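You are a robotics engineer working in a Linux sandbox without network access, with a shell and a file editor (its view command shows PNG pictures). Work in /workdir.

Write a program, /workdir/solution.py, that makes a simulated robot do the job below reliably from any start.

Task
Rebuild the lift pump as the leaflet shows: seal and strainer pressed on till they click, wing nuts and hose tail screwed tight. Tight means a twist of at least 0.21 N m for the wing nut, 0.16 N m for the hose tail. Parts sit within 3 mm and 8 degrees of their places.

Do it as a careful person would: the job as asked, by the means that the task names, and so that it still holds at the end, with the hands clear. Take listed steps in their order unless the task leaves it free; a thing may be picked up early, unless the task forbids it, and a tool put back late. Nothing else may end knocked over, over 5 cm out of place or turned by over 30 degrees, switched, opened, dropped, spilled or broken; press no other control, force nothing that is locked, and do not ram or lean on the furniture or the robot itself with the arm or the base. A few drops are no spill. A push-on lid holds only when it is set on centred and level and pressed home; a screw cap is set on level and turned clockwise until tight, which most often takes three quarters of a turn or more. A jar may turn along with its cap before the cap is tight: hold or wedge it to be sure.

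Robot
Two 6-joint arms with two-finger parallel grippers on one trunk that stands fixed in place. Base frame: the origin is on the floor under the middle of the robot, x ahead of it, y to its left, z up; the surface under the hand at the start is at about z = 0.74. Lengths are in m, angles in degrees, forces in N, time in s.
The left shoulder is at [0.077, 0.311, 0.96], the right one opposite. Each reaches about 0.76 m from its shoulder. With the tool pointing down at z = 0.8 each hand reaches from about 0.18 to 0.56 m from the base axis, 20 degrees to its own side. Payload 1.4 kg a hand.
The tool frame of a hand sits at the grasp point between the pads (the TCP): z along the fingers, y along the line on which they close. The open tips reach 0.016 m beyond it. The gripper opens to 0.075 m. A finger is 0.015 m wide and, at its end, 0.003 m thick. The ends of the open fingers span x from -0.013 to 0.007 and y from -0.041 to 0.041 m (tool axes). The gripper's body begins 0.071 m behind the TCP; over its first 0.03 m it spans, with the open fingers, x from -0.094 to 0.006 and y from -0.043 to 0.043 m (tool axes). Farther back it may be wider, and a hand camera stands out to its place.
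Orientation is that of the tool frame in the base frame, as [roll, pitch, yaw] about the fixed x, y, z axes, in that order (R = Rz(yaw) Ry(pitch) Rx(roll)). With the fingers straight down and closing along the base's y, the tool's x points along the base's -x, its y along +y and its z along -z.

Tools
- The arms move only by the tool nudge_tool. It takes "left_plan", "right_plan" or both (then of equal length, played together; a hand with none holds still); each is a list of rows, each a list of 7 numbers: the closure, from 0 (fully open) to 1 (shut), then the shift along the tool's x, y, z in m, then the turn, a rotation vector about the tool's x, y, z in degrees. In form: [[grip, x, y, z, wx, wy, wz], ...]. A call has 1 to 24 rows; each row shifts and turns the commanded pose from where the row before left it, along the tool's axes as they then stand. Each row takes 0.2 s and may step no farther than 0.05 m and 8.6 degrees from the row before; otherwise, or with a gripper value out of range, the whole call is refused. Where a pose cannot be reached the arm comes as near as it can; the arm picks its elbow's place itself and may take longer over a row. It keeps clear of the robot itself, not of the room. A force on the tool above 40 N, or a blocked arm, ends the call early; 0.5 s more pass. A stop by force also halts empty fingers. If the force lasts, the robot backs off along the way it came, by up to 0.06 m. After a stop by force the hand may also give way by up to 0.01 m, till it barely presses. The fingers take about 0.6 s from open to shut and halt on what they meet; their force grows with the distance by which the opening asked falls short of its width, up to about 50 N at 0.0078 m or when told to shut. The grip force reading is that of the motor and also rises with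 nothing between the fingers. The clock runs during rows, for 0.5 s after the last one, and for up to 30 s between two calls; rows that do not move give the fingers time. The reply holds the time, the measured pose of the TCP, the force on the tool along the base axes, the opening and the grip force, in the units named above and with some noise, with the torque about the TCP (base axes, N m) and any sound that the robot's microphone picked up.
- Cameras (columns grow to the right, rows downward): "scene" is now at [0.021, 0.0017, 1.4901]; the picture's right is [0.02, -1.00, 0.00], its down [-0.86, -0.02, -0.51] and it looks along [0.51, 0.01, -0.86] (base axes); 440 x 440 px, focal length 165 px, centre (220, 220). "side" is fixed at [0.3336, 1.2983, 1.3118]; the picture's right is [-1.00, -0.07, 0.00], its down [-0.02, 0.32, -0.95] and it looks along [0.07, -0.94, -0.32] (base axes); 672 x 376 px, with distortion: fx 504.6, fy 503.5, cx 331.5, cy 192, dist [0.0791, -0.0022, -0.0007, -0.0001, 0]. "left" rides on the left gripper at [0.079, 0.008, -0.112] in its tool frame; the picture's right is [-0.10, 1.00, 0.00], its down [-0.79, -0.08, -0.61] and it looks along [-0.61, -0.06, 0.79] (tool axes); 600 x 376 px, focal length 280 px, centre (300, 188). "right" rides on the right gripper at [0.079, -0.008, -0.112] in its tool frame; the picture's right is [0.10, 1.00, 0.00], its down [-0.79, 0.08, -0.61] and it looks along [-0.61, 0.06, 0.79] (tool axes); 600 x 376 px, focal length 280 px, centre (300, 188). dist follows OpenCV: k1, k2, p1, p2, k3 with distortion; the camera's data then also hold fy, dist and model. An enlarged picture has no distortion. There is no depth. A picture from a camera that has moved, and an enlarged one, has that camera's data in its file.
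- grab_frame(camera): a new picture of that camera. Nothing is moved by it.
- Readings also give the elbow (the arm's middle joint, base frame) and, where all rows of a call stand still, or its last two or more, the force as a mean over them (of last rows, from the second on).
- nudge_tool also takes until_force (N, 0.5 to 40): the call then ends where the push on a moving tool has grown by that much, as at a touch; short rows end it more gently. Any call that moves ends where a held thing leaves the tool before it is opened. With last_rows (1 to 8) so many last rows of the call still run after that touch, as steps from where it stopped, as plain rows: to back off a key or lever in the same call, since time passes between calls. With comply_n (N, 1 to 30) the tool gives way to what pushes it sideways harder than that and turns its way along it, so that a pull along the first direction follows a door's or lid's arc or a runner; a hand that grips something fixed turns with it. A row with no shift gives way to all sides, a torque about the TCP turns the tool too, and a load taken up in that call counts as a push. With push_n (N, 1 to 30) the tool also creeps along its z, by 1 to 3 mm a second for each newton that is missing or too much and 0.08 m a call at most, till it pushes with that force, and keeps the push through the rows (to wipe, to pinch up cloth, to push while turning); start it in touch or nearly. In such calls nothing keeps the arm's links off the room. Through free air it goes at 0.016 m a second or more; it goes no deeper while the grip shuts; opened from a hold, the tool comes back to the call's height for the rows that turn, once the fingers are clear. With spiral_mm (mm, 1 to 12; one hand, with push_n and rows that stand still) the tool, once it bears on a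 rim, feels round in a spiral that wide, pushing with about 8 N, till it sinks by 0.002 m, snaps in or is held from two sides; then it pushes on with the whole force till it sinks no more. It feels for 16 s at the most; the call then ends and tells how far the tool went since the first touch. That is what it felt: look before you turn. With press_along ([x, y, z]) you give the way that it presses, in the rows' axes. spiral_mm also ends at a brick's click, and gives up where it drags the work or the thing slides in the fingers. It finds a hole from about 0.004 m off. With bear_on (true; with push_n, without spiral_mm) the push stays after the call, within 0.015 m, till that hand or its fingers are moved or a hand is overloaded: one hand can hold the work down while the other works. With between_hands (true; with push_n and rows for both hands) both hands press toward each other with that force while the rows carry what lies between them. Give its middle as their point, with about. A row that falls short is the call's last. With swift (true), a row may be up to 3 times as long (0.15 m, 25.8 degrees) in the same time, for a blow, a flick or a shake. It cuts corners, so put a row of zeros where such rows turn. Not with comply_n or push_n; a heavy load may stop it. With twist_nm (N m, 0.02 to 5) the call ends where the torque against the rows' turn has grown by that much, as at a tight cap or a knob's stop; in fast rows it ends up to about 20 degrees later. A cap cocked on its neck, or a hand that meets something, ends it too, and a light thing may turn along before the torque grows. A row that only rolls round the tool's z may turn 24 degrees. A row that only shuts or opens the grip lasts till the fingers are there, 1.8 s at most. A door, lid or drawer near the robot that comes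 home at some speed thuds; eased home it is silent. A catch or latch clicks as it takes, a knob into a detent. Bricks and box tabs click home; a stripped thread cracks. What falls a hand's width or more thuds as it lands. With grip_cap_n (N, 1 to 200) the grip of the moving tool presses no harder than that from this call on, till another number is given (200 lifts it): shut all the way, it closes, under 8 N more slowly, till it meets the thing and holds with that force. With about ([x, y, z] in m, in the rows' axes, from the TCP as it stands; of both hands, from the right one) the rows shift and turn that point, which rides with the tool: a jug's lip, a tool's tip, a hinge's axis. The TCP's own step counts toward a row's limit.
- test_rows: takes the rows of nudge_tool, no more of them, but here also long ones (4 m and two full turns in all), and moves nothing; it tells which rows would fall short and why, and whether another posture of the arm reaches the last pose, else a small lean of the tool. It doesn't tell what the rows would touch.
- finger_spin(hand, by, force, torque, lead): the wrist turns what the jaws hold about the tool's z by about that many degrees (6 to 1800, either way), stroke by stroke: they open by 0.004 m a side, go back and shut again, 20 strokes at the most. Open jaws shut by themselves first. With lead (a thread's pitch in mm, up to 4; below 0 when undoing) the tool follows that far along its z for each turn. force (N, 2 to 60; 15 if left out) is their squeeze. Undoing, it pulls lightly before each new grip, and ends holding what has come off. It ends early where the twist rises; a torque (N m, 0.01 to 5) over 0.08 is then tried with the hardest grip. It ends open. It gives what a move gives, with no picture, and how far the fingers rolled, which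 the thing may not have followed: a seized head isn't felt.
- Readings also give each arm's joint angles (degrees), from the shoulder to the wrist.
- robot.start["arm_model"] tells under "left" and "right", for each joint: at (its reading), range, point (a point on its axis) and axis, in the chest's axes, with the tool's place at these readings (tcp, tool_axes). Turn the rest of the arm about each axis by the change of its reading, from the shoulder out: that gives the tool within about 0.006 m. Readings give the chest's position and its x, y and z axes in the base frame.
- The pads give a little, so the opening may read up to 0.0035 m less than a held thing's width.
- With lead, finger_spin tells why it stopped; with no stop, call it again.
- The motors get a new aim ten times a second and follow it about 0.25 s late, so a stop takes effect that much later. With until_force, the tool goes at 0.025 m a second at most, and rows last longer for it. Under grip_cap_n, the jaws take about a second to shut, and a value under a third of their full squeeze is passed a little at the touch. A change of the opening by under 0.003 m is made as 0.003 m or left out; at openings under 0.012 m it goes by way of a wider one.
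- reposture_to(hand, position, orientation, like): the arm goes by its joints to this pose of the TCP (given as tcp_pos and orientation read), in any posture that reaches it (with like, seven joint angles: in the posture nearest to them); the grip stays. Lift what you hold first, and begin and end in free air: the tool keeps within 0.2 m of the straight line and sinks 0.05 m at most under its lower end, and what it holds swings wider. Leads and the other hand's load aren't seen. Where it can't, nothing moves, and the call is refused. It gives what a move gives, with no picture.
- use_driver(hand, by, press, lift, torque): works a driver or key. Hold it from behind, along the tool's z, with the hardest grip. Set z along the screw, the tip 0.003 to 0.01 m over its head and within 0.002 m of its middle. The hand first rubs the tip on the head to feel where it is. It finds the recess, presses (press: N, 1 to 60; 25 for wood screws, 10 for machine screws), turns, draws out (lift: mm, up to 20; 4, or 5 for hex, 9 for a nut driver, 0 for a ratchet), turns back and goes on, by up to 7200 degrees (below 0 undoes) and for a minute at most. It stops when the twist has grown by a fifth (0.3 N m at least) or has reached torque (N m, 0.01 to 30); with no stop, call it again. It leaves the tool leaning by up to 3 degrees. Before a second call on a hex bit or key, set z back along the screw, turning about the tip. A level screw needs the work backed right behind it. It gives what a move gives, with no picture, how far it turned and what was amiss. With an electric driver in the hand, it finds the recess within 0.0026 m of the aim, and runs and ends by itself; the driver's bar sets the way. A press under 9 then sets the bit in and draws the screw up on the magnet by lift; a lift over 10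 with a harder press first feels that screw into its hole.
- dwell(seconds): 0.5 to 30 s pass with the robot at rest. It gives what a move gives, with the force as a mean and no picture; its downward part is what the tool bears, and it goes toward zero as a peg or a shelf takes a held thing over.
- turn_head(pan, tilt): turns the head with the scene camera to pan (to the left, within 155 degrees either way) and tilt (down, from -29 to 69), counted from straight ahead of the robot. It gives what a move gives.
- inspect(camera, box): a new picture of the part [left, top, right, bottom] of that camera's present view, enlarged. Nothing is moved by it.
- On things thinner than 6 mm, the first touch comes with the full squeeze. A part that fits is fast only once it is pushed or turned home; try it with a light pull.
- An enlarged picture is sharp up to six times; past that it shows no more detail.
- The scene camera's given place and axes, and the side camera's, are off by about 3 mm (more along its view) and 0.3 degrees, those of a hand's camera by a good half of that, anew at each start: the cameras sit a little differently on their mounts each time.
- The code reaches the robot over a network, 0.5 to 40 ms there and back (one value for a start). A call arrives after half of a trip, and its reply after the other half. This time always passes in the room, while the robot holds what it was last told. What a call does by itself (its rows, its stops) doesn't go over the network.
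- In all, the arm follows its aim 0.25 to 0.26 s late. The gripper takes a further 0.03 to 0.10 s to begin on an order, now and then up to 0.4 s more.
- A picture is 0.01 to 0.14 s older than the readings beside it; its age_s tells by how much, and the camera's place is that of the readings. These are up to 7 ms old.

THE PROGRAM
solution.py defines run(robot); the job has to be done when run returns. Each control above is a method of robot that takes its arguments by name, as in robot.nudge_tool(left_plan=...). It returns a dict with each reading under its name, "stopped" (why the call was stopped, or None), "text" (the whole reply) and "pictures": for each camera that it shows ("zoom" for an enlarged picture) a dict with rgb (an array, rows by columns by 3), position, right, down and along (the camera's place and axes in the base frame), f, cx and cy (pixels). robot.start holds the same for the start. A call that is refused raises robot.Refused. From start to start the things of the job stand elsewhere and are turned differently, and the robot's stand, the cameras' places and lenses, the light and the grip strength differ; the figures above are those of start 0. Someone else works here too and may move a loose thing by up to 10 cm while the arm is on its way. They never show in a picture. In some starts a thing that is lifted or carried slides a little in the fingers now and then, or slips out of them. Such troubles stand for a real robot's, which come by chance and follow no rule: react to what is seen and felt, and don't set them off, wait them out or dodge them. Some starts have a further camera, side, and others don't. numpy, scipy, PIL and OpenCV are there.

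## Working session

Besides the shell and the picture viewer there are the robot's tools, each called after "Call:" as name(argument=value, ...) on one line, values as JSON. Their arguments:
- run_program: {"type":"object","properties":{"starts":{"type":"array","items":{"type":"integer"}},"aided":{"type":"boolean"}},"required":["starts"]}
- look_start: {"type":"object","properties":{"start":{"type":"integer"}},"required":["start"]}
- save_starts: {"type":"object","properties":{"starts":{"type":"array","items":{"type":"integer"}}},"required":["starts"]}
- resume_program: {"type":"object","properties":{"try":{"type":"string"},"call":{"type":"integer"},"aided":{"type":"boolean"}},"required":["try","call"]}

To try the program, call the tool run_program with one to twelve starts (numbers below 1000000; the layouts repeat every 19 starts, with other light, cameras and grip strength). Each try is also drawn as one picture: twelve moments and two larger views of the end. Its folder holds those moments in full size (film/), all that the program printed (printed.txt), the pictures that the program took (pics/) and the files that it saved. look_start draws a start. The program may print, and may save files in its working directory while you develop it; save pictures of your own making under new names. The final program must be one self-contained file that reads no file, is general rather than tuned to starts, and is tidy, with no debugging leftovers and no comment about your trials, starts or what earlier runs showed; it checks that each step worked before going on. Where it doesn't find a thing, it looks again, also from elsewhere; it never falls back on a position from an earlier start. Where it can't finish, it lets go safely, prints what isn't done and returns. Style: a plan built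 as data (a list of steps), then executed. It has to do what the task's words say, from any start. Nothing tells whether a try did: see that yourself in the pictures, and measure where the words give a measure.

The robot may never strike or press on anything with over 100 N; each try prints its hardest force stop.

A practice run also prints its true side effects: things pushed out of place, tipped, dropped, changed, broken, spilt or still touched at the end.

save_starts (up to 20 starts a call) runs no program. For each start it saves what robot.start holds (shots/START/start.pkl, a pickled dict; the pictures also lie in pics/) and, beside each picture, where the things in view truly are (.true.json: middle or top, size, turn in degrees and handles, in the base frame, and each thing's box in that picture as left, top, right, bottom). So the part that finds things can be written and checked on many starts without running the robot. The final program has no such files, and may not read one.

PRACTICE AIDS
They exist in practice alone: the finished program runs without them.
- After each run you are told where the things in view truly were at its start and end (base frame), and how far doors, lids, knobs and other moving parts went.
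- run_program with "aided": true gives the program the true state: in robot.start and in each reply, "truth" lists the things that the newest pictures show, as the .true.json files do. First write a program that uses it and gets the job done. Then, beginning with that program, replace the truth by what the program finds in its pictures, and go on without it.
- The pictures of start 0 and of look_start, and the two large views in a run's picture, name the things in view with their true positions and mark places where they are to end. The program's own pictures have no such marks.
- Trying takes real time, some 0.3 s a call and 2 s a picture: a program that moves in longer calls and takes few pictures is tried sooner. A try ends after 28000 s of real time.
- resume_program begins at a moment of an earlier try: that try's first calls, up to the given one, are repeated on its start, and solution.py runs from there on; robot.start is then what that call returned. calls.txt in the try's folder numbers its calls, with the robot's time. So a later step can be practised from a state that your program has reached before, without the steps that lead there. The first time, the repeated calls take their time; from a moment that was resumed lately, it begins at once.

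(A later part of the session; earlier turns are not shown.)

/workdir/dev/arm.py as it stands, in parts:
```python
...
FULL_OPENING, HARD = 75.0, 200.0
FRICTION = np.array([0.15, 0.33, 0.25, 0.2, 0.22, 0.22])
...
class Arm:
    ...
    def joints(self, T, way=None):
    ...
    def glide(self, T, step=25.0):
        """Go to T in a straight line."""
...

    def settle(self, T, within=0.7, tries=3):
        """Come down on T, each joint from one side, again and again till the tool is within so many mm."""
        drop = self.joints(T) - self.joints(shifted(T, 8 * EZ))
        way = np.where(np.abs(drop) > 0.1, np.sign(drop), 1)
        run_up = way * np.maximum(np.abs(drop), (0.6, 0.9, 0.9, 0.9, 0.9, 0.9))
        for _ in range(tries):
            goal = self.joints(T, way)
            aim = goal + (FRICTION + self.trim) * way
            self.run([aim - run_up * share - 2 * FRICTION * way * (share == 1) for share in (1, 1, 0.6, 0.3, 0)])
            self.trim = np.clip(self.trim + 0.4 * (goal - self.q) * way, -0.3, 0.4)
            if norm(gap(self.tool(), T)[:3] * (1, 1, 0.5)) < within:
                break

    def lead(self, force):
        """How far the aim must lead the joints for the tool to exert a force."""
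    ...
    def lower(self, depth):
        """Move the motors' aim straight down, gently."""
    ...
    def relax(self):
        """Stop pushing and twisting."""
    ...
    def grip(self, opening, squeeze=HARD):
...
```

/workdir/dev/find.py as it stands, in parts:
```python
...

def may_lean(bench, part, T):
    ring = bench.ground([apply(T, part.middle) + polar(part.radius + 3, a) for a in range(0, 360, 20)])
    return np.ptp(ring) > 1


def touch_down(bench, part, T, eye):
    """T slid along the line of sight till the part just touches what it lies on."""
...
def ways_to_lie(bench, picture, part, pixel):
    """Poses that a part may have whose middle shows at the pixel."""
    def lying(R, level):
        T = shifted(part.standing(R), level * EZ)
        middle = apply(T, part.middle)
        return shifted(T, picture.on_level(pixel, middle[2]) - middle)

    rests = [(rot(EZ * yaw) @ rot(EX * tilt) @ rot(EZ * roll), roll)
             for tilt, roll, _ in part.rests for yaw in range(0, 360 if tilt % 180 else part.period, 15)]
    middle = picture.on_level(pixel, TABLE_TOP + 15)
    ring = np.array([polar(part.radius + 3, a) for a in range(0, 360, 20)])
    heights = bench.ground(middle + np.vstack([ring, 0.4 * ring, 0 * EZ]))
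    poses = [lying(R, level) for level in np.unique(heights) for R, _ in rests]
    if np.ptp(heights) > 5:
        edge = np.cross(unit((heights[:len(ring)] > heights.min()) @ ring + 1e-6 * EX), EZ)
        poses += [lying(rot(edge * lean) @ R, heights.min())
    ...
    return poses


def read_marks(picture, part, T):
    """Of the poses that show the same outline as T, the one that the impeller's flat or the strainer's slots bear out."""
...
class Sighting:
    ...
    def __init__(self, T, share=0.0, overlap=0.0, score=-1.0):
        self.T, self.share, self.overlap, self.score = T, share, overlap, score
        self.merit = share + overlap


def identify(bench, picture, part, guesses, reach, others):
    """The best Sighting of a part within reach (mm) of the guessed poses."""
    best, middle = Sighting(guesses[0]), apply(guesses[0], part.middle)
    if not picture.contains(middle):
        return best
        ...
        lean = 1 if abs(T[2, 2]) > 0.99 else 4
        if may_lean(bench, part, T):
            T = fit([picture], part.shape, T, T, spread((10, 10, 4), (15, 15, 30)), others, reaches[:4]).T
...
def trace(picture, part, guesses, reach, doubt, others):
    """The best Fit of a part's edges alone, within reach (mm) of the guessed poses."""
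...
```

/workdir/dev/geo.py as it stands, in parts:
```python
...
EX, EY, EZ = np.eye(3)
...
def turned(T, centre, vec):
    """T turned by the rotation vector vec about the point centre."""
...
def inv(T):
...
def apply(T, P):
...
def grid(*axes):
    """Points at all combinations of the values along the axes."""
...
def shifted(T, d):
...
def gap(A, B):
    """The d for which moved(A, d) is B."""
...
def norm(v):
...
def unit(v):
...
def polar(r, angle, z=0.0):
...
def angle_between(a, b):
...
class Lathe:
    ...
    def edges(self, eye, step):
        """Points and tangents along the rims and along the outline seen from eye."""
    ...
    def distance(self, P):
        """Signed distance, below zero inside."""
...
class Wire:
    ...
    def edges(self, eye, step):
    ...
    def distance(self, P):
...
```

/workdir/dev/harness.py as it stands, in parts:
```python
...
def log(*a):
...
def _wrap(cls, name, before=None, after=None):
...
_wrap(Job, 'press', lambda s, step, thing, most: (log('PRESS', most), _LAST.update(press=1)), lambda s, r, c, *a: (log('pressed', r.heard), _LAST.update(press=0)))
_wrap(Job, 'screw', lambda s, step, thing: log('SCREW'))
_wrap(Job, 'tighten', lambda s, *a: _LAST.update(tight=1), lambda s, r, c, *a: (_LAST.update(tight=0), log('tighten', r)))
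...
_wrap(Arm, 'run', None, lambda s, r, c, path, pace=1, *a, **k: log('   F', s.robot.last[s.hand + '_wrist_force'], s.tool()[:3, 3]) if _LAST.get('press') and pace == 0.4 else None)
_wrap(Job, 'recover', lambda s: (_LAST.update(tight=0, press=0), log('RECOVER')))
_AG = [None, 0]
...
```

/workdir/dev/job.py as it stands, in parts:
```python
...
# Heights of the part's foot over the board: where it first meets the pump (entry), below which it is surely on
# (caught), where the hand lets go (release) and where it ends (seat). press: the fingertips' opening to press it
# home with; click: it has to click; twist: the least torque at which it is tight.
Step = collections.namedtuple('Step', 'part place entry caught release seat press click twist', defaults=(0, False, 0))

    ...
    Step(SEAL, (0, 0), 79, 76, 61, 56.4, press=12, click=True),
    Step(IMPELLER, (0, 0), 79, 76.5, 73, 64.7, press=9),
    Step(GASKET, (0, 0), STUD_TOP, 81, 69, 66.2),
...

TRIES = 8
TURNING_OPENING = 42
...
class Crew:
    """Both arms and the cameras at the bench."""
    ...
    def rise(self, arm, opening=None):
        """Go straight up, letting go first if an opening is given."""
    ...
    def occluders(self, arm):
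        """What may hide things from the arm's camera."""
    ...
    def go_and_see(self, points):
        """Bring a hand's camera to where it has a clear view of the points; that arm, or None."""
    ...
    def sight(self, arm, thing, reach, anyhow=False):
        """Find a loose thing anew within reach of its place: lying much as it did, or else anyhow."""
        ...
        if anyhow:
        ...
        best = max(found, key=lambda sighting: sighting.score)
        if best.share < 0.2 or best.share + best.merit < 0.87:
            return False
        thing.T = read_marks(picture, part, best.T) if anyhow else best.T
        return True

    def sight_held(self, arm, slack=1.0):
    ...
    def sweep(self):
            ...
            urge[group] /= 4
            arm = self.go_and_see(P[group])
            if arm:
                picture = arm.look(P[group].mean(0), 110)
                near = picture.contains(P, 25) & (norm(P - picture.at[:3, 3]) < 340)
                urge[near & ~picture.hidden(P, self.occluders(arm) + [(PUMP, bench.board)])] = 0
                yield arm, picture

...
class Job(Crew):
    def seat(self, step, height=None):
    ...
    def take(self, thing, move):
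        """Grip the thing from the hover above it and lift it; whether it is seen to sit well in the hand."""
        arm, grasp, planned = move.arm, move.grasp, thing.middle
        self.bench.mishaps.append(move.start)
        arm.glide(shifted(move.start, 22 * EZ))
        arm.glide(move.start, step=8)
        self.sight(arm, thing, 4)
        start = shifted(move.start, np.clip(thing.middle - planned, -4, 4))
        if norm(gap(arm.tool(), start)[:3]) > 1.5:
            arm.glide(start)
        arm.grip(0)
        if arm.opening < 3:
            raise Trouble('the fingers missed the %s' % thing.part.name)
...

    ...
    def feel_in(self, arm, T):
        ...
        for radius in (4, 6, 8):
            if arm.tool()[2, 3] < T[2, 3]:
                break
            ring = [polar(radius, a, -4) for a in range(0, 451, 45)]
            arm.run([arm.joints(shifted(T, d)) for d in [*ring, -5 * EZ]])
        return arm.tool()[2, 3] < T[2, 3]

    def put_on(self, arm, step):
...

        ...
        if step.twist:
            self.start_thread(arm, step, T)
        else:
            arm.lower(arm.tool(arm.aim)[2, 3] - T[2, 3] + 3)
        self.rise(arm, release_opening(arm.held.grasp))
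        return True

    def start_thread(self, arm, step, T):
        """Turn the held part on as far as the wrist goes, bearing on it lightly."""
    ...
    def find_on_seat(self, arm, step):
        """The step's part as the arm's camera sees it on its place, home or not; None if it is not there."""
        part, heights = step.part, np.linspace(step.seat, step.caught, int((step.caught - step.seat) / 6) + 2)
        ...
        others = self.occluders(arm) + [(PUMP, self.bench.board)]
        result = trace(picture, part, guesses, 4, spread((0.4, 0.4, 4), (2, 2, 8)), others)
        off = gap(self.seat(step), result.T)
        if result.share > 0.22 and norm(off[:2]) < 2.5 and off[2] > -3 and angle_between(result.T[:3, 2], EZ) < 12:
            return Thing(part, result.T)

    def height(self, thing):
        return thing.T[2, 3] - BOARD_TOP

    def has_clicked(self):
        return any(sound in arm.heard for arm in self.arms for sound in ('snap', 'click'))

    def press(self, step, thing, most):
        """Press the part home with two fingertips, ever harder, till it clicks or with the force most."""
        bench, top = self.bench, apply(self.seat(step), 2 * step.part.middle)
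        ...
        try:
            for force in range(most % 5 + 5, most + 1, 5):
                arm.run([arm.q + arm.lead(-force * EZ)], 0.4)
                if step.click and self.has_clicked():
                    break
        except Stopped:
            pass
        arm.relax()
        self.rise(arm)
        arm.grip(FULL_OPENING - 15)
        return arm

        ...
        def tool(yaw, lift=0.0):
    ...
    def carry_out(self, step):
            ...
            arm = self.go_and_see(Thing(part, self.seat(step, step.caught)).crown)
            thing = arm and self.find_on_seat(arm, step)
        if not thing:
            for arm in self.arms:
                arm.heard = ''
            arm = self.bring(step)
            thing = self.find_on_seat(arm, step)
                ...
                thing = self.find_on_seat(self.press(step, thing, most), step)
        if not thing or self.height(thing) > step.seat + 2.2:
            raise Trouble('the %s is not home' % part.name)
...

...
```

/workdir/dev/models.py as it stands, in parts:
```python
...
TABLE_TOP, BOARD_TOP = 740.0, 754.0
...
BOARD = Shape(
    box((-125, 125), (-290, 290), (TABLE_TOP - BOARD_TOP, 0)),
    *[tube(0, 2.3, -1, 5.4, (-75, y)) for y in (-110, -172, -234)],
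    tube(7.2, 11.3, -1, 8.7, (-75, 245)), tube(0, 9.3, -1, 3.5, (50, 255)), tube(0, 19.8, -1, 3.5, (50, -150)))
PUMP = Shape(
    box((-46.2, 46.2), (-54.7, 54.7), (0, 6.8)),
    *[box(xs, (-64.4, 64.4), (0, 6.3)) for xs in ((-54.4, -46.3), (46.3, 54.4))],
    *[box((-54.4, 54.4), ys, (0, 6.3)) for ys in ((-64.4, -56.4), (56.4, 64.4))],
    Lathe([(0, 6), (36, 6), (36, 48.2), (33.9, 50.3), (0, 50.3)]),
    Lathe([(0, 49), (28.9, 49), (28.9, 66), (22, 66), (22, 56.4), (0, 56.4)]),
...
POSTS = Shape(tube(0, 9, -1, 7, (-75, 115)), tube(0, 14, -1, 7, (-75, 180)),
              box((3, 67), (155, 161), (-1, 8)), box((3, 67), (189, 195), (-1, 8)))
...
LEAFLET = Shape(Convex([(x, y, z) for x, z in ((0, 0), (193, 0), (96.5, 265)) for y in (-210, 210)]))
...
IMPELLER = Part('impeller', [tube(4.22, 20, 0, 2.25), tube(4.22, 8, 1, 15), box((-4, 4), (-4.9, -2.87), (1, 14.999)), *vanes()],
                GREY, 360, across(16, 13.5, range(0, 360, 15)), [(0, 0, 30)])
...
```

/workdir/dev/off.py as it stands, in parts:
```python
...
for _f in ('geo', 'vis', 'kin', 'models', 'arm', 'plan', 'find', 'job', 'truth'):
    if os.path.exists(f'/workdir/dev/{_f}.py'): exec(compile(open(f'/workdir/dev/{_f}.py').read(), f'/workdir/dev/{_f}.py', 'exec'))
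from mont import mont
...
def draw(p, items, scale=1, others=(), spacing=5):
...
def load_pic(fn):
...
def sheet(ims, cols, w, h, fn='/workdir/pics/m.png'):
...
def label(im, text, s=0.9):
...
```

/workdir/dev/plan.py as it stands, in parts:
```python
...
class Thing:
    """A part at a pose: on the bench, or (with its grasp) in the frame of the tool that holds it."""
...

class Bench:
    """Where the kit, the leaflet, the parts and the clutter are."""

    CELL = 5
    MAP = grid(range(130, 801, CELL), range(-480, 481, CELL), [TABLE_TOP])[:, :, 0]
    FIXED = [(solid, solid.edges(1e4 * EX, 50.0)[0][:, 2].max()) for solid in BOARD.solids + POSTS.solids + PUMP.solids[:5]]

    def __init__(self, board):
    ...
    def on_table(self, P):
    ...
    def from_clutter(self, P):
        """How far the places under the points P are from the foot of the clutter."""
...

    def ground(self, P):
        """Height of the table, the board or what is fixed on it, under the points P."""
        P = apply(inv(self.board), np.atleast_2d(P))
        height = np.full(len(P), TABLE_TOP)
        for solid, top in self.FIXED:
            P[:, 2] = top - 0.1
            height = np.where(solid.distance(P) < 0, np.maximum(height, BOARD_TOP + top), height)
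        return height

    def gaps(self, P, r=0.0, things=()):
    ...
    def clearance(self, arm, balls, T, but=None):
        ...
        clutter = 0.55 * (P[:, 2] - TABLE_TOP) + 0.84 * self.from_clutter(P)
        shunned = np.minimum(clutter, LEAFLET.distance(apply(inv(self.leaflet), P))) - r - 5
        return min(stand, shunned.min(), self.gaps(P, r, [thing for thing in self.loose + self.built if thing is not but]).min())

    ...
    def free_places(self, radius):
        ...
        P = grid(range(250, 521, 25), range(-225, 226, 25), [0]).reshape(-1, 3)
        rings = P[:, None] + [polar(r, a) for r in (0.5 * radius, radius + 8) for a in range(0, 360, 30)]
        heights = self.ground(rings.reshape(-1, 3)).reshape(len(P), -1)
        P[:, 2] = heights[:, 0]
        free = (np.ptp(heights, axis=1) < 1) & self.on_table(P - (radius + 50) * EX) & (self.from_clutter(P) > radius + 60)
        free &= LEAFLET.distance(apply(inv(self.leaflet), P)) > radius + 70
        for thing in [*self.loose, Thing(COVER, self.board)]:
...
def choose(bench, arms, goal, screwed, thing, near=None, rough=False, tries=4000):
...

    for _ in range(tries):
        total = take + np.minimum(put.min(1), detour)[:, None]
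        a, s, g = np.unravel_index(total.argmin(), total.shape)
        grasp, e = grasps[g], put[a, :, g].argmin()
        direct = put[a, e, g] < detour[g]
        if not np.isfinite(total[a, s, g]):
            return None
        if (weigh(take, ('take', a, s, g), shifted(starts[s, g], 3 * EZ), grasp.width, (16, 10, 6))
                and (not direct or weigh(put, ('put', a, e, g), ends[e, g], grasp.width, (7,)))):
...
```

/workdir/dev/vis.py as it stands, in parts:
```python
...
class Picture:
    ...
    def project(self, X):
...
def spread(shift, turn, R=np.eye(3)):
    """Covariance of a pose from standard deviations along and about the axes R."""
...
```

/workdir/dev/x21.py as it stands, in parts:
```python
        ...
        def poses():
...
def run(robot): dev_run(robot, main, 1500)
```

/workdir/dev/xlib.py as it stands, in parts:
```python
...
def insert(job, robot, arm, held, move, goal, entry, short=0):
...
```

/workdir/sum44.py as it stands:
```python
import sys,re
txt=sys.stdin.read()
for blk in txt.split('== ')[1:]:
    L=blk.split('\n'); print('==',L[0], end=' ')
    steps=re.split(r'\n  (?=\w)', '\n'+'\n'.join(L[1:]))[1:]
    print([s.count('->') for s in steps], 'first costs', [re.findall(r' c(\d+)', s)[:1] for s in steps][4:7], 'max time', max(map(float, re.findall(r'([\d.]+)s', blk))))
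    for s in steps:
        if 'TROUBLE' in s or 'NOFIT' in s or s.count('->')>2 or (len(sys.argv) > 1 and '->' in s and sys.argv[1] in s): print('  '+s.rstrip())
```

View /workdir/pics/m.png

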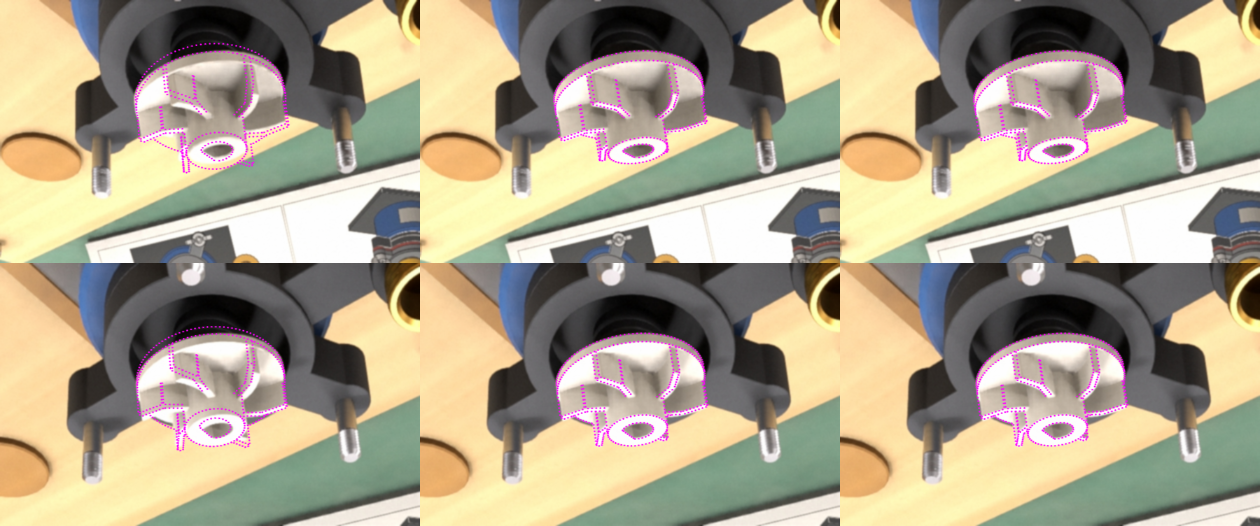

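```bash
cd /workdir; cat > dev/ed.py <<'E'
def sub(f,a,b,n=1):
    f='/workdir/dev/'+f+'.py'
    s=open(f).read(); assert s.count(a)>=1,(f,a); assert n==0 or s.count(a)==n,(f,a,s.count(a)); open(f,'w').write(s.replace(a,b))
E
python3 - <<'E'
import sys; sys.path.insert(0,'dev')
from ed import sub
# relief map
sub('plan','''class Bench:
    """Where the kit, the leaflet, the parts and the clutter are."""
''','''def relief(reach):
    """Charts round the board's middle, a mm to the cell: the height of the ground, and how far it is flat."""
    P = grid(range(-reach, reach + 1), range(-reach, reach + 1), [0])[:, :, 0]
    height = np.full(P.shape[:2], TABLE_TOP)
    for solid in BOARD.solids + POSTS.solids + PUMP.solids[:5]:
        corners = solid.edges(1e4 * EX, 2.0)[0]
        (left, front, _), (right, back, top) = corners.min(0) - 1, corners.max(0)
        near = (P[..., 0] >= left) & (P[..., 0] <= right + 1) & (P[..., 1] >= front) & (P[..., 1] <= back + 1)
        near[near] = solid.distance(P[near] + (top - 0.1) * EZ) < 0
        height[near] = np.maximum(height[near], BOARD_TOP + top)
    return height, ndimage.distance_transform_edt(ndimage.maximum_filter(height, 3) == height)


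class Bench:
    """Where the kit, the leaflet, the parts and the clutter are."""
''')
sub('plan','''    FIXED = [(solid, solid.edges(1e4 * EX, 50.0)[0][:, 2].max()) for solid in BOARD.solids + POSTS.solids + PUMP.solids[:5]]
''','''    HEIGHT, FLAT = relief(360)
''')
sub('plan','''    def ground(self, P):
        """Height of the table, the board or what is fixed on it, under the points P."""
        P = apply(inv(self.board), np.atleast_2d(P))
        height = np.full(len(P), TABLE_TOP)
        for solid, top in self.FIXED:
            P[:, 2] = top - 0.1
            height = np.where(solid.distance(P) < 0, np.maximum(height, BOARD_TOP + top), height)
        return height
''','''    def ground(self, P, chart=HEIGHT):
        """Height of the table, the board or what is fixed on it (or what else is charted), under the points P."""
        cells = apply(inv(self.board), np.atleast_2d(P))[:, :2].T + len(chart) // 2
        return ndimage.map_coordinates(chart, cells, order=0, mode='nearest')

    def is_flat(self, P, radius):
        return self.ground(P, self.FLAT) > radius
''')
sub('plan','''        rings = P[:, None] + [polar(r, a) for r in (0.5 * radius, radius + 8) for a in range(0, 360, 30)]
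        heights = self.ground(rings.reshape(-1, 3)).reshape(len(P), -1)
        P[:, 2] = heights[:, 0]
        free = (np.ptp(heights, axis=1) < 1) & self.on_table(P - (radius + 50) * EX) & (self.from_clutter(P) > radius + 60)
''','''        P[:, 2] = self.ground(P)
        free = self.is_flat(P, radius + 8) & self.on_table(P - (radius + 50) * EX) & (self.from_clutter(P) > radius + 60)
''')
sub('plan','''        shunned = np.minimum(clutter, LEAFLET.distance(apply(inv(self.leaflet), P))) - r - 5
''','''        turret = norm(P[:, :2] - arm.chain.base[:2, 3]) - 65
        shunned = np.min([clutter, turret, LEAFLET.distance(apply(inv(self.leaflet), P))], 0) - r - 5
''')
sub('find','''def may_lean(bench, part, T):
    ring = bench.ground([apply(T, part.middle) + polar(part.radius + 3, a) for a in range(0, 360, 20)])
    return np.ptp(ring) > 1


''','')
sub('find','''    ring = np.array([polar(part.radius + 3, a) for a in range(0, 360, 20)])
    heights = bench.ground(middle + np.vstack([ring, 0.4 * ring, 0 * EZ]))
''','''    disc = np.array([polar(r, a) for r in np.arange(part.radius + 3, 0, -3) for a in range(0, 360, 10)])
    heights = bench.ground(middle + disc)
''')
sub('find','''unit((heights[:len(ring)] > heights.min()) @ ring + 1e-6 * EX)''','''unit((heights > heights.min()) @ disc + 1e-6 * EX)''')
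sub('find','''def identify(bench, picture, part, guesses, reach, others):
    """The best Sighting of a part within reach (mm) of the guessed poses."""''','''def identify(bench, picture, part, guesses, reach, others, leaning=False):
    """The best Sighting of a part within reach (mm) of the guessed poses; leaning lets it lean on flat ground too."""''')
sub('find','''        if may_lean(bench, part, T):''','''        if leaning or not bench.is_flat(apply(T, part.middle), part.radius + 3):''')
sub('find','''        self.merit = share + overlap
''','''        self.merit = share + overlap
        self.sure = share > 0.2 and share + self.merit > 0.87
''')
sub('job','''        if best.share < 0.2 or best.share + best.merit < 0.87:
            return False
        thing.T = read_marks(picture, part, best.T) if anyhow else best.T
        return True
''','''        if anyhow and not best.sure and best.overlap > 0.4:
            guesses = [turned(sighting.T, apply(sighting.T, part.middle), polar(lean, a))
                       for sighting in found for lean in (12, 24, 36) for a in range(0, 360, 30)]
            best = identify(bench, picture, part, guesses, 10, others, leaning=True)
        if best.sure:
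            thing.T = read_marks(picture, part, best.T) if anyhow else best.T
        return best.sure
''')
# settle
sub('arm','''    def settle(self, T, within=0.7, tries=3):''','''    def settle(self, T, within=0.7, tries=5):''')
sub('arm','''        for _ in range(tries):
            goal = self.joints(T, way)
            aim = goal + (FRICTION + self.trim) * way
            self.run([aim - run_up * share - 2 * FRICTION * way * (share == 1) for share in (1, 1, 0.6, 0.3, 0)])
            self.trim = np.clip(self.trim + 0.4 * (goal - self.q) * way, -0.3, 0.4)
            if norm(gap(self.tool(), T)[:3] * (1, 1, 0.5)) < within:
                break
''','''        self.trim = np.clip(self.trim, -0.3, 0.4)
        for failures in range(tries):
            goal = self.joints(T, way)
            aim = goal + (FRICTION + self.trim) * way
            self.run([aim - run_up * share - 2 * FRICTION * way * (share == 1) for share in (1, 1, 0.6, 0.3, 0)])
            miss = norm(gap(self.tool(), T)[:3] * (1, 1, 0.5))
            self.trim = np.clip(self.trim + (0.4 if miss < 1.5 else 0.7) * (goal - self.q) * way, -1.2, 1.2)
            if miss < within + 0.1 * failures:
                break
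''')
# plan data
sub('job','''# (caught), where the hand lets go (release) and where it ends (seat). press: the fingertips' opening to press it
# home with; click: it has to click; twist: the least torque at which it is tight.
Step = collections.namedtuple('Step', 'part place entry caught release seat press click twist', defaults=(0, False, 0))''',
'''# (caught), where the hand lets go (release) and where it ends (seat). push: the force with which it is borne down
# while still held; press: the fingertips' opening to press it home with; click: it has to click; twist: the least
# torque at which it is tight.
Step = collections.namedtuple('Step', 'part place entry caught release seat push press click twist', defaults=(0, 0, False, 0))''')
sub('job','Step(IMPELLER, (0, 0), 79, 76.5, 73, 64.7, press=9)','Step(IMPELLER, (0, 0), 79, 76.5, 66, 64.7, push=27, press=9)')
sub('job','TRIES = 8','TRIES = 10')
sub('job','''        arm.glide(shifted(move.start, 22 * EZ))
        arm.glide(move.start, step=8)
        self.sight(arm, thing, 4)
        start = shifted(move.start, np.clip(thing.middle - planned, -4, 4))
        if norm(gap(arm.tool(), start)[:3]) > 1.5:
            arm.glide(start)
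        arm.grip(0)
''','''        start = shifted(move.start, (0 if move.direct else 3) * EZ)
        arm.glide(shifted(start, 22 * EZ))
        arm.glide(start, step=8)
        self.sight(arm, thing, 4)
        start = shifted(start, np.clip(thing.middle - planned, -4, 4))
        if norm(gap(arm.tool(), start)[:3]) > 1.5:
            arm.glide(start)
        if not move.direct:
            arm.lower(arm.tool()[2, 3] - start[2, 3] + 5)
        arm.grip(0, HARD if move.direct else 18)
''')
sub('job','''        """Grip the thing from the hover above it and lift it; whether it is seen to sit well in the hand."""''',
'''        """Grip the thing from the hover above it and lift it; whether it is seen to sit well in the hand.

        One that is only to be set down better is taken gently, with the fingertips on the ground if that is near.
        """''')
sub('job','''            if arm.tool()[2, 3] < T[2, 3]:
                break
            ring = [polar(radius, a, -4) for a in range(0, 451, 45)]
            arm.run([arm.joints(shifted(T, d)) for d in [*ring, -5 * EZ]])
        return arm.tool()[2, 3] < T[2, 3]
''','''            over = arm.tool()[2, 3] - T[2, 3]
            if over < 0:
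                break
            ring = [arm.joints(shifted(T, polar(radius, a, over))) + arm.lead(-2.5 * EZ) for a in range(0, 451, 45)]
            arm.run([*ring, arm.joints(shifted(T, -5 * EZ))])
        return arm.tool()[2, 3] < T[2, 3]

    def bear_down(self, arm, most, till_click=False):
        """Push straight down, ever harder, up to the force most."""
        with contextlib.suppress(Stopped):
            for force in range(most % 5 + 5, most + 1, 5):
                arm.run([arm.q + arm.lead(-force * EZ)], 0.4)
                if till_click and self.has_clicked():
                    break
        arm.relax()
''')
sub('job','''            self.start_thread(arm, step, T)
        else:''','''            self.start_thread(arm, step, T)
        elif step.push:
            self.bear_down(arm, step.push)
        else:''')
sub('job','''        try:
            for force in range(most % 5 + 5, most + 1, 5):
                arm.run([arm.q + arm.lead(-force * EZ)], 0.4)
                if step.click and self.has_clicked():
                    break
        except Stopped:
            pass
        arm.relax()
        self.rise(arm)
''','''        self.bear_down(arm, most, step.click)
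        self.rise(arm)
''')
sub('job','''        """Press the part home with two fingertips, ever harder, till it clicks or with the force most."""''','''        """Press the part home with two fingertips, till it clicks or with the force most."""''')
sub('job','''        result = trace(picture, part, guesses, 4, spread((0.4, 0.4, 4), (2, 2, 8)), others)
        off = gap(self.seat(step), result.T)
        if result.share > 0.22 and norm(off[:2]) < 2.5 and off[2] > -3 and angle_between(result.T[:3, 2], EZ) < 12:
            return Thing(part, result.T)
''','''        result = trace(picture, part, guesses, 4, spread((0.4, 0.4, 4), (2, 2, 8)), others)
        if result.share < 0.28 and not step.twist:
            guesses = [turned(T, self.seat(step, step.entry)[:3, 3], polar(10, a)) for T in guesses for a in range(0, 360, 45)]
            cocked = trace(picture, part, guesses, 4, spread((1, 1, 4), (5, 5, 8)), others)
            result = cocked if cocked.share > result.share + 0.1 else result
        off = gap(self.seat(step), result.T)
        if result.share > 0.22 and norm(off[:2]) < 3.5 and off[2] > -3 and angle_between(result.T[:3, 2], EZ) < 20:
            return Thing(part, result.T)
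''')
sub('job','''        """The step's part as the arm's camera sees it on its place, home or not; None if it is not there."""''','''        """The step's part as the arm's camera sees it on its place, home or not, even cocked; None if it is not there."""''')
sub('job','''    def has_clicked(self):''','''    def is_home(self, step, thing):
        return self.height(thing) < step.seat + 2.2 and angle_between(thing.T[:3, 2], EZ) < 7

    def has_clicked(self):''')
sub('job','''            thing = arm and self.find_on_seat(arm, step)
        if not thing:''','''            thing = arm and self.find_on_seat(arm, step)
        if thing and not (step.press or step.twist or self.is_home(step, thing)):
            self.bench.loose.insert(0, thing)
            thing = None
        if not thing:''')
sub('job','''        if not thing or self.height(thing) > step.seat + 2.2:''','''        if not thing or not self.is_home(step, thing):''')
sub('job','''            arm = self.go_and_see(P[group])
            if arm:''','''            try:
                arm = self.go_and_see(P[group])
            except Trouble:
                continue
            if arm:''')
sub('harness',"_wrap(Job, 'screw', lambda","_wrap(Job, 'bear_down', lambda s, *a: _LAST.update(press=1), lambda s, r, c, *a: _LAST.update(press=0))\n_wrap(Arm, 'run', None, lambda s, r, c, *a, **k: log('   try', (s.aim - s.q).round(2), 'trim', s.trim.round(2)) if _LAST.get('settling') else None)\n_wrap(Arm, 'settle', lambda s, *a, **k: _LAST.update(settling=1), lambda s, *a, **k: _LAST.update(settling=0))\n_wrap(Job, 'screw', lambda")
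sub('harness',"_LAST.update(tight=0, press=0)","_LAST.update(tight=0, press=0, settling=0)")
E
grep -h "on seat.*True" runs/03[12]*/log.txt | sed -E 's/.*on seat (wing |hose )?//; s/ True//; s/\[ */ /; s/\].*//' | awk '{l=sqrt($6*$6+$7*$7); if ($5<2.2) {n[$1]++; if (l>m[$1]) m[$1]=l; if (l>5) b[$1]++; if ($2<0.28) low[$1]++}} END {for (k in n) print k,n[k],"max lean",m[k],">5:",b[k],"low",low[k]}'
cat > t64.py <<'E'
import sys; sys.path.insert(0,'/workdir/dev')
import time; t0=time.time()
from off import *
print('import',time.time()-t0)
cv2.imwrite('pics/m.png',np.hstack([np.clip((Bench.HEIGHT-738)*9,0,255),np.clip(Bench.FLAT*5,0,255)]).astype(np.uint8)[200:520])
E
python3 t64.py; cat t45.py
```

```text
tail 11 max lean 0.383275 >5:  low 
poppet 4 max lean 0.874643 >5:  low 
strainer 8 max lean 1.19871 >5:  low 
nut 89 max lean 3.0989 >5:  low 
gasket 7 max lean 0.604401 >5:  low 
seal 16 max lean 0.92358 >5:  low 
cover 7 max lean 0.466905 >5:  low 
impeller 7 max lean 0.290689 >5:  low 
import 0.8106999397277832
import sys; sys.path.insert(0,'/workdir/dev')
from off import *
ims=[]
for fn in sys.argv[1:]:
    p, d = load_pic(fn); e = d['extra']
    if not e: continue
    bench, part = e['bench'], e['part']; thing = Thing(part, e['T'])
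    others = [(hand_shape(e["opening"]), e["tool"]), (PUMP, bench.board)] + bench.scenery()
    t0=time.time()
    found = [identify(bench, p, part, [thing.T], 10, others)]
    pixels = sorted(blobs(bench, p, part, others)[:3], key=lambda uv: norm(uv - p.project(thing.middle)))
    found += spot(bench, p, part, others, pixels[:1])
    b = max(found, key=lambda s: s.score)
    up = b.T[2,:3]
    print(fn[5:], ' '.join('%.2f/%.2f/%.2f' % (s.share, s.overlap, s.score) for s in found), 'tilt %.0f roll %.0f' % (angle_between(b.T[:3,2], EZ), np.degrees(np.arcsin(up[0]))), apply(b.T, part.middle), '%.1fs' % (time.time()-t0), 'OK' if b.share>=.2 and b.share+b.merit>=.87 else 'NO')
    im = draw(p, [(part.shape, b.T)], 1, others); u = int(np.clip(p.project(apply(b.T, part.middle))[0], 188, 412))
    ims.append(label(im[:, u-188:u+188], fn.split('/')[1][9:]+' '+fn.split('/')[2][1:4]+' %.2f' % b.share))
sheet(ims, 8, 230, 230)
```

View /workdir/pics/m.png

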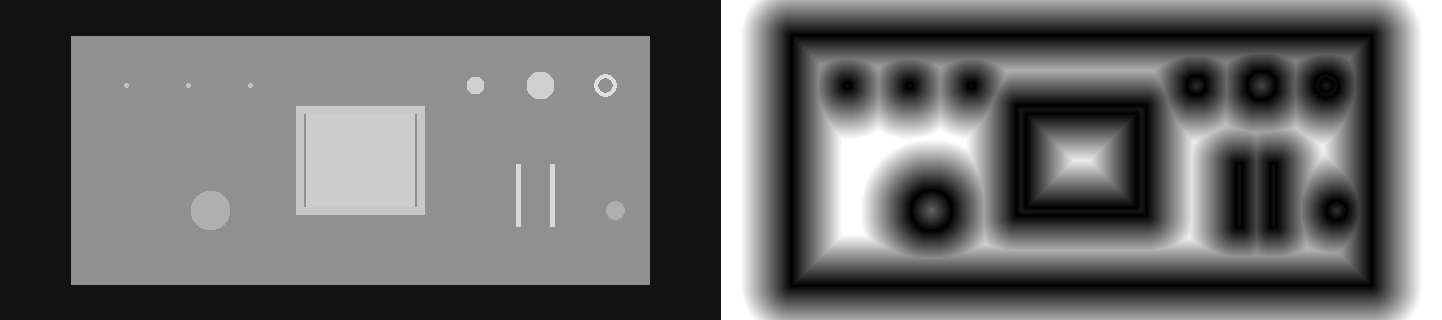

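```bash
cd /workdir; export OMP_NUM_THREADS=1; cat > t65.py <<'E'
# re-run Crew.sight on stored pictures
import sys; sys.path.insert(0,'/workdir/dev')
from off import *
ims=[]
class A: pass
for fn in sys.argv[1:]:
    p, d = load_pic(fn); e = d['extra']
    if not e: continue
    c = Crew.__new__(Crew); c.bench = e['bench']; arm = A(); arm.look = lambda *a: p; arm.tool = lambda: e['tool']; arm.opening = e['opening']; arm.held = None
    thing = Thing(e['part'], e['T']); t0 = time.time()
    ok = c.sight(arm, thing, 28, True)
    print(fn[5:], ok, 'tilt %.0f' % angle_between(thing.T[:3,2], EZ), thing.middle, 'was', apply(d['T'][0], thing.part.middle), 'tilt %.0f' % angle_between(d['T'][0][:3,2], EZ), '%.1fs' % (time.time()-t0))
    im = draw(p, [(thing.part.shape, thing.T)], 1, c.occluders(arm)); u = int(np.clip(p.project(thing.middle)[0], 188, 412))
    ims.append(label(im[:, u-188:u+188], fn.split('/')[1][9:]+' '+fn.split('/')[2][1:4]+' %s' % ok))
sheet(ims, 6, 220, 220)
E
python3 t65.py $(grep -h "sight False" runs/032_start42/log.txt | grep -o "o[0-9]*_sighthosetail" | head -8 | sed 's/^/runs\/032_start42\//; s/$/.pkl/') $(grep -h "sight False" runs/032_start72/log.txt | grep -o "o[0-9]*_sightimpeller" | head -4 | sed 's/^/runs\/032_start72\//; s/$/.pkl/')
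(python3 t44.py 0,1,2,3,4,5,6,7,8,9 > a.txt 2>&1 &  python3 t44.py 10,11,12,13,14,15,16,17,18 > b.txt 2>&1; wait); cat a.txt b.txt | python3 sum44.py
```

```text
032_start42/o172_sighthosetail.pkl False tilt 107 [ 378.32 -108.97  766.68] was [ 378.32 -108.97  766.68] tilt 107 0.2s
032_start42/o174_sighthosetail.pkl True tilt 13 [ 369.67 -102.75  774.34] was [ 375.   -100.    771.75] tilt 0 4.1s
032_start42/o176_sighthosetail.pkl True tilt 13 [ 369.69 -102.8   774.64] was [ 374.06 -104.74  766.68] tilt 107 4.2s
032_start42/o177_sighthosetail.pkl False tilt 174 [354.42 258.98 779.59] was [354.42 258.98 779.59] tilt 174 2.1s
032_start42/o178_sighthosetail.pkl False tilt 129 [ 469.45 -129.28  772.47] was [ 469.45 -129.28  772.47] tilt 129 0.1s
032_start42/o179_sighthosetail.pkl True tilt 13 [ 369.75 -102.74  774.65] was [375.94 -99.77 767.16] tilt 105 4.2s
032_start42/o180_sighthosetail.pkl False tilt 120 [ 297.5  -230.68  758.89] was [ 297.5  -230.68  758.89] tilt 120 0.1s
032_start42/o181_sighthosetail.pkl True tilt 13 [ 369.58 -102.96  774.63] was [374.38 -94.94 766.68] tilt 107 4.3s
032_start72/o023_sightimpeller.pkl False tilt 5 [ 397.69 -138.88  758.63] was [ 397.69 -138.88  758.63] tilt 5 2.7s
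032_start72/o024_sightimpeller.pkl False tilt 2 [ 626.65 -247.03  762.09] was [ 626.65 -247.03  762.09] tilt 2 2.7s
032_start72/o025_sightimpeller.pkl False tilt 0 [ 504.47 -191.4   761.52] was [ 504.47 -191.4   761.52] tilt 0 0.9s
032_start72/o026_sightimpeller.pkl False tilt 13 [593.39 335.43 747.45] was [593.39 335.43 747.45] tilt 13 0.1s
== 0 [502.  21.] [0, 1, 0, 0, 0, 2, 3, 0, 0, 0] first costs [['12'], ['39'], ['47']] max time 2.5
  wing nut  [t119] r yaw  -40 tilt  41 side   0 w29+16 (3.0,3.0) c47 0.7s -> down tilt 40 lean 120 2.1s
            [t117] r yaw   13 tilt   3 side   0 w29+16 (3.0,3.0) c34 0.2s -> down tilt 30 lean 90 2.5s
            [t90] l yaw  -77 tilt  50 side   0 w29+16 (1.0,7.0) c21 0.3s -> down tilt -30 lean 10 1.3s
            [t0] l yaw  -13 tilt  20 side   0 w14+16 (1.0,5.0) c2 0.3s => yaw   58 tilt  20 side   0 0.1s
== 1 [497.  66.] [0, 0, 0, 0, 1, 1, 1, 0, 0, 0] first costs [['24'], ['21'], ['26']] max time 1.6
== 2 [495. -27.] [0, 0, 0, 0, 1, 1, 1, 0, 0, 0] first costs [['25'], ['22'], ['34']] max time 2.9
== 3 [494. -29.] [0, 0, 0, 0, 1, 1, 1, 0, 0, 0] first costs [['25'], ['23'], ['46']] max time 1.6
== 4 [447.  16.] [0, 0, 0, 0, 1, 1, 1, 0, 0, 2] first costs [['22'], ['32'], ['35']] max time 3.1
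== 5 [392.  16.] [0, 0, 0, 0, 2, 1, 2, 0, 0, 0] first costs [['34'], ['23'], ['34']] max time 7.1
== 6 [397.  21.] [0, 0, 0, 0, 2, 1, 0, 0, 0, 0] first costs [['35'], ['33'], ['1']] max time 5.8
== 7 [348.  18.] [0, 0, 0, 0, 2, 2, 1, 0, 0, 0] first costs [['33'], ['37'], ['31']] max time 4.6
== 8 [402.  15.] [0, 0, 0, 0, 2, 1, 1, 0, 0, 0] first costs [['34'], ['25'], ['22']] max time 3.3
== 9 [491.  22.] [0, 0, 0, 0, 1, 2, 1, 0, 0, 0] first costs [['23'], ['40'], ['30']] max time 2.7
== 10 [440. -31.] [0, 0, 0, 0, 1, 1, 1, 0, 0, 0] first costs [['39'], ['24'], ['24']] max time 2.6
== 11 [445.  20.] [0, 0, 0, 0, 1, 1, 1, 0, 0, 0] first costs [['31'], ['23'], ['24']] max time 1.8
== 12 [496.  72.] [0, 0, 0, 0, 1, 1, 1, 0, 1, 0] first costs [['26'], ['37'], ['29']] max time 3.6
== 13 [398.  28.] [0, 0, 0, 0, 2, 1, 1, 0, 0, 0] first costs [['39'], ['34'], ['31']] max time 4.4
== 14 [491. -33.] [0, 0, 0, 0, 1, 1, 1, 0, 0, 0] first costs [['42'], ['24'], ['22']] max time 3.3
== 15 [543.  20.] [0, 0, 0, 0, 1, 1, 1, 1, 0, 0] first costs [['33'], ['22'], ['21']] max time 2.8
== 16 [343.  20.] [0, 0, 0, 0, 2, 1, 1, 0, 0] first costs [['36'], ['24'], ['41']] max time 5.5
== 17 [395.  14.] [0, 0, 0, 0, 1, 1, 1, 0, 0, 1] first costs [['21'], ['27'], ['43']] max time 7.0
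== 18 [394. -32.] [0, 0, 0, 0, 1, 1, 1, 0, 0, 0] first costs [['32'], ['35'], ['27']] max time 2.3
```

View /workdir/pics/m.png

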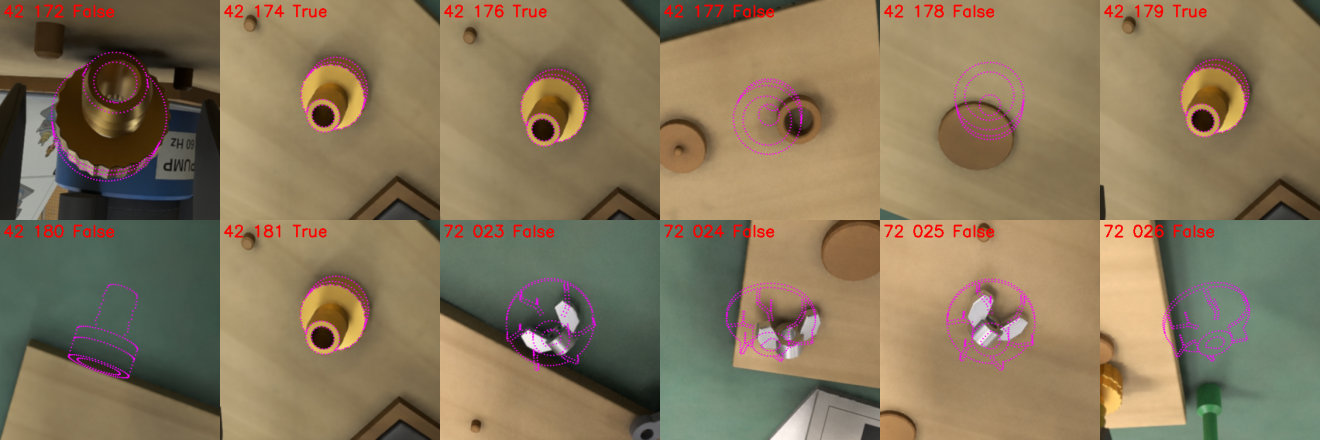

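```bash
cd /workdir; cat a.txt b.txt | grep -A1 "^  impeller" | grep -v "^  gasket\|^--" | cut -c1-130; cat a.txt b.txt | grep "^  gasket" | cut -c1-130 | head -8;  cat a.txt b.txt | grep "^  seal" | cut -c1-130 | head -5; grep -A24 "^== 5" a.txt | grep -A9 -m1 "wing nut" | cut -c1-120
```

```text
  impeller  [t0] l yaw  -42 tilt  10 side   0 w16+16 (0.0,3.5) c15 1.8s -> down tilt 30 lean 20 0.2s
            [t0] r yaw  -73 tilt  30 side   0 w16+16 (0.0,2.5) c10 0.0s => yaw   75 tilt  30 side   0 0.0s
  impeller  [t0] l yaw  -14 tilt  20 side   0 w16+16 (3.0,3.0) c3 0.0s => yaw  -15 tilt  20 side   0 0.0s
  impeller  [t0] l yaw  -13 tilt  30 side   0 w16+16 (3.0,5.0) c4 0.0s => yaw  -15 tilt  30 side   0 0.0s
  impeller  [t0] l yaw  -13 tilt  30 side   0 w16+16 (3.0,5.0) c4 0.0s => yaw  -15 tilt  30 side   0 0.0s
  impeller  [t0] l yaw  -28 tilt  20 side  -0 w16+16 (3.0,3.0) c3 0.0s => yaw  -30 tilt  20 side   0 0.0s
  impeller  [t0] l yaw  -43 tilt  10 side  -0 w16+16 (0.0,3.5) c2 0.0s => yaw  -45 tilt  10 side  -0 0.0s
  impeller  [t0] l yaw  -43 tilt  10 side   0 w16+16 (0.0,3.5) c2 0.0s => yaw  -45 tilt  10 side   0 0.0s
  impeller  [t0] l yaw  -43 tilt  10 side   0 w16+16 (0.0,3.5) c2 0.0s => yaw  -45 tilt  10 side  -0 0.0s
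  impeller  [t0] l yaw  -43 tilt  10 side   0 w16+16 (0.0,3.5) c2 0.0s => yaw  -45 tilt  10 side   0 0.0s
  impeller  [t0] l yaw  -13 tilt  30 side   0 w16+16 (3.0,5.0) c3 0.0s => yaw  -15 tilt  30 side   0 0.0s
  impeller  [t0] l yaw  -28 tilt  20 side  -0 w16+16 (3.0,3.0) c3 1.8s => yaw  -30 tilt  20 side   0 0.0s
  impeller  [t0] l yaw  -28 tilt  20 side   0 w16+16 (3.0,3.0) c3 0.0s => yaw  -30 tilt  20 side   0 0.0s
  impeller  [t0] l yaw  -12 tilt  20 side   0 w16+16 (3.0,3.0) c3 0.0s => yaw  -15 tilt  20 side   0 0.0s
  impeller  [t0] l yaw  -43 tilt  10 side   0 w16+16 (0.0,3.5) c2 0.0s => yaw  -45 tilt  10 side   0 0.0s
  impeller  [t0] r yaw   47 tilt  30 side  -0 w16+16 (3.0,5.0) c4 0.0s => yaw   45 tilt  30 side   0 0.0s
  impeller  [t0] l yaw  -11 tilt  30 side   0 w16+16 (3.0,5.0) c4 0.0s => yaw  -15 tilt  30 side   0 0.0s
  impeller  [t0] l yaw  -43 tilt  10 side   0 w16+16 (0.0,3.5) c2 0.0s => yaw  -45 tilt  10 side   0 0.0s
  impeller  [t0] l yaw  -44 tilt  10 side   0 w16+16 (0.0,3.5) c2 0.0s => yaw  -45 tilt  10 side  -0 0.0s
  impeller  [t0] l yaw  -42 tilt  20 side   0 w16+16 (3.0,3.0) c3 0.0s => yaw  -45 tilt  20 side   0 0.0s
  gasket    [t0] l yaw  -30 tilt  20 side   0 w16+16 (0.0,3.5) c3 0.8s => yaw  -30 tilt  20 side   0 0.0s
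  gasket    [t0] l yaw  -10 tilt  10 side  -0 w16+16 (-3.0,3.5) c2 0.3s => yaw  -10 tilt  10 side   0 0.0s
  gasket    [t0] l yaw  -30 tilt  20 side   0 w16+16 (-3.0,3.5) c3 0.2s => yaw  -30 tilt  20 side   0 0.0s
  gasket    [t0] l yaw  -30 tilt  20 side   0 w16+16 (-3.0,3.5) c3 0.2s => yaw  -30 tilt  20 side   0 0.0s
  gasket    [t0] l yaw  -30 tilt  10 side   0 w16+16 (-3.0,3.5) c2 0.4s => yaw  -30 tilt  10 side   0 0.0s
  gasket    [t0] l yaw  -30 tilt  10 side   0 w16+16 (-3.0,3.5) c2 0.8s => yaw  -30 tilt  10 side  -0 0.0s
  gasket    [t0] l yaw  -30 tilt  10 side   0 w16+16 (-3.0,3.5) c2 0.7s => yaw  -30 tilt  10 side   0 0.0s
  gasket    [t0] l yaw  -30 tilt  10 side   0 w16+16 (-3.0,3.5) c2 0.8s => yaw  -30 tilt  10 side   0 0.0s
  seal      [t0] l yaw  -30 tilt  20 side  -0 w20+16 (-1.0,5.0) c2 0.5s => yaw  -32 tilt  20 side   0 0.0s
  seal      [t0] l yaw  -17 tilt  20 side   0 w20+16 (-1.0,5.0) c1 0.3s => yaw  -28 tilt  20 side   0 0.0s
  seal      [t0] r yaw   48 tilt  20 side   0 w20+16 (-1.0,5.0) c2 0.4s => yaw   32 tilt  20 side   0 0.0s
  seal      [t0] r yaw   43 tilt  20 side   0 w20+16 (-1.0,5.0) c2 0.3s => yaw   32 tilt  20 side   0 0.0s
  seal      [t0] l yaw  -33 tilt  20 side  -0 w20+16 (-1.0,5.0) c1 0.4s => yaw  -36 tilt  20 side  -0 0.0s
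  wing nut  [t110] l yaw  -42 tilt  10 side  -0 w29+16 (-3.0,3.5) c34 0.2s -> down tilt -10 lean 90 6.0s
            [t90] l yaw  -73 tilt  50 side   0 w29+16 (1.0,7.0) c21 0.3s -> down tilt -25 lean 15 2.6s
            [t0] l yaw   17 tilt  20 side   0 w29+16 (-3.5,10.0) c1 0.2s => yaw   50 tilt  20 side   0 0.2s
  wing nut  [t89] l yaw  -97 tilt  49 side   3 w29+16 (1.0,5.0) c23 0.3s -> down tilt -30 lean 10 2.7s
            [t0] l yaw   47 tilt  10 side   0 w29+16 (-3.5,10.0) c2 0.3s => yaw   70 tilt  10 side   0 0.2s
  wing nut  [t90] l yaw  -45 tilt   0 side   3 w29+16 (-4.5,5.5) c34 0.3s -> down tilt -0 lean 90 7.1s
            [t90] r yaw  107 tilt -30 side  -0 w29+16 (-4.5,5.5) c22 0.4s -> down tilt 50 lean 10 1.6s
            [t0] r yaw   13 tilt  20 side   0 w29+16 (-3.5,10.0) c1 0.2s => yaw  154 tilt  20 side   0 0.2s
  strainer  [t0] l yaw  -16 tilt  10 side  -0 w34+16 (-3.0,3.5) c3 0.2s => yaw  -40 tilt  10 side  -0 0.0s
  poppet    [t0] l yaw  -21 tilt  10 side   0 w8+16 (-2.0,7.0) c0 0.1s => yaw  -34 tilt  10 side  -0 0.0s
```

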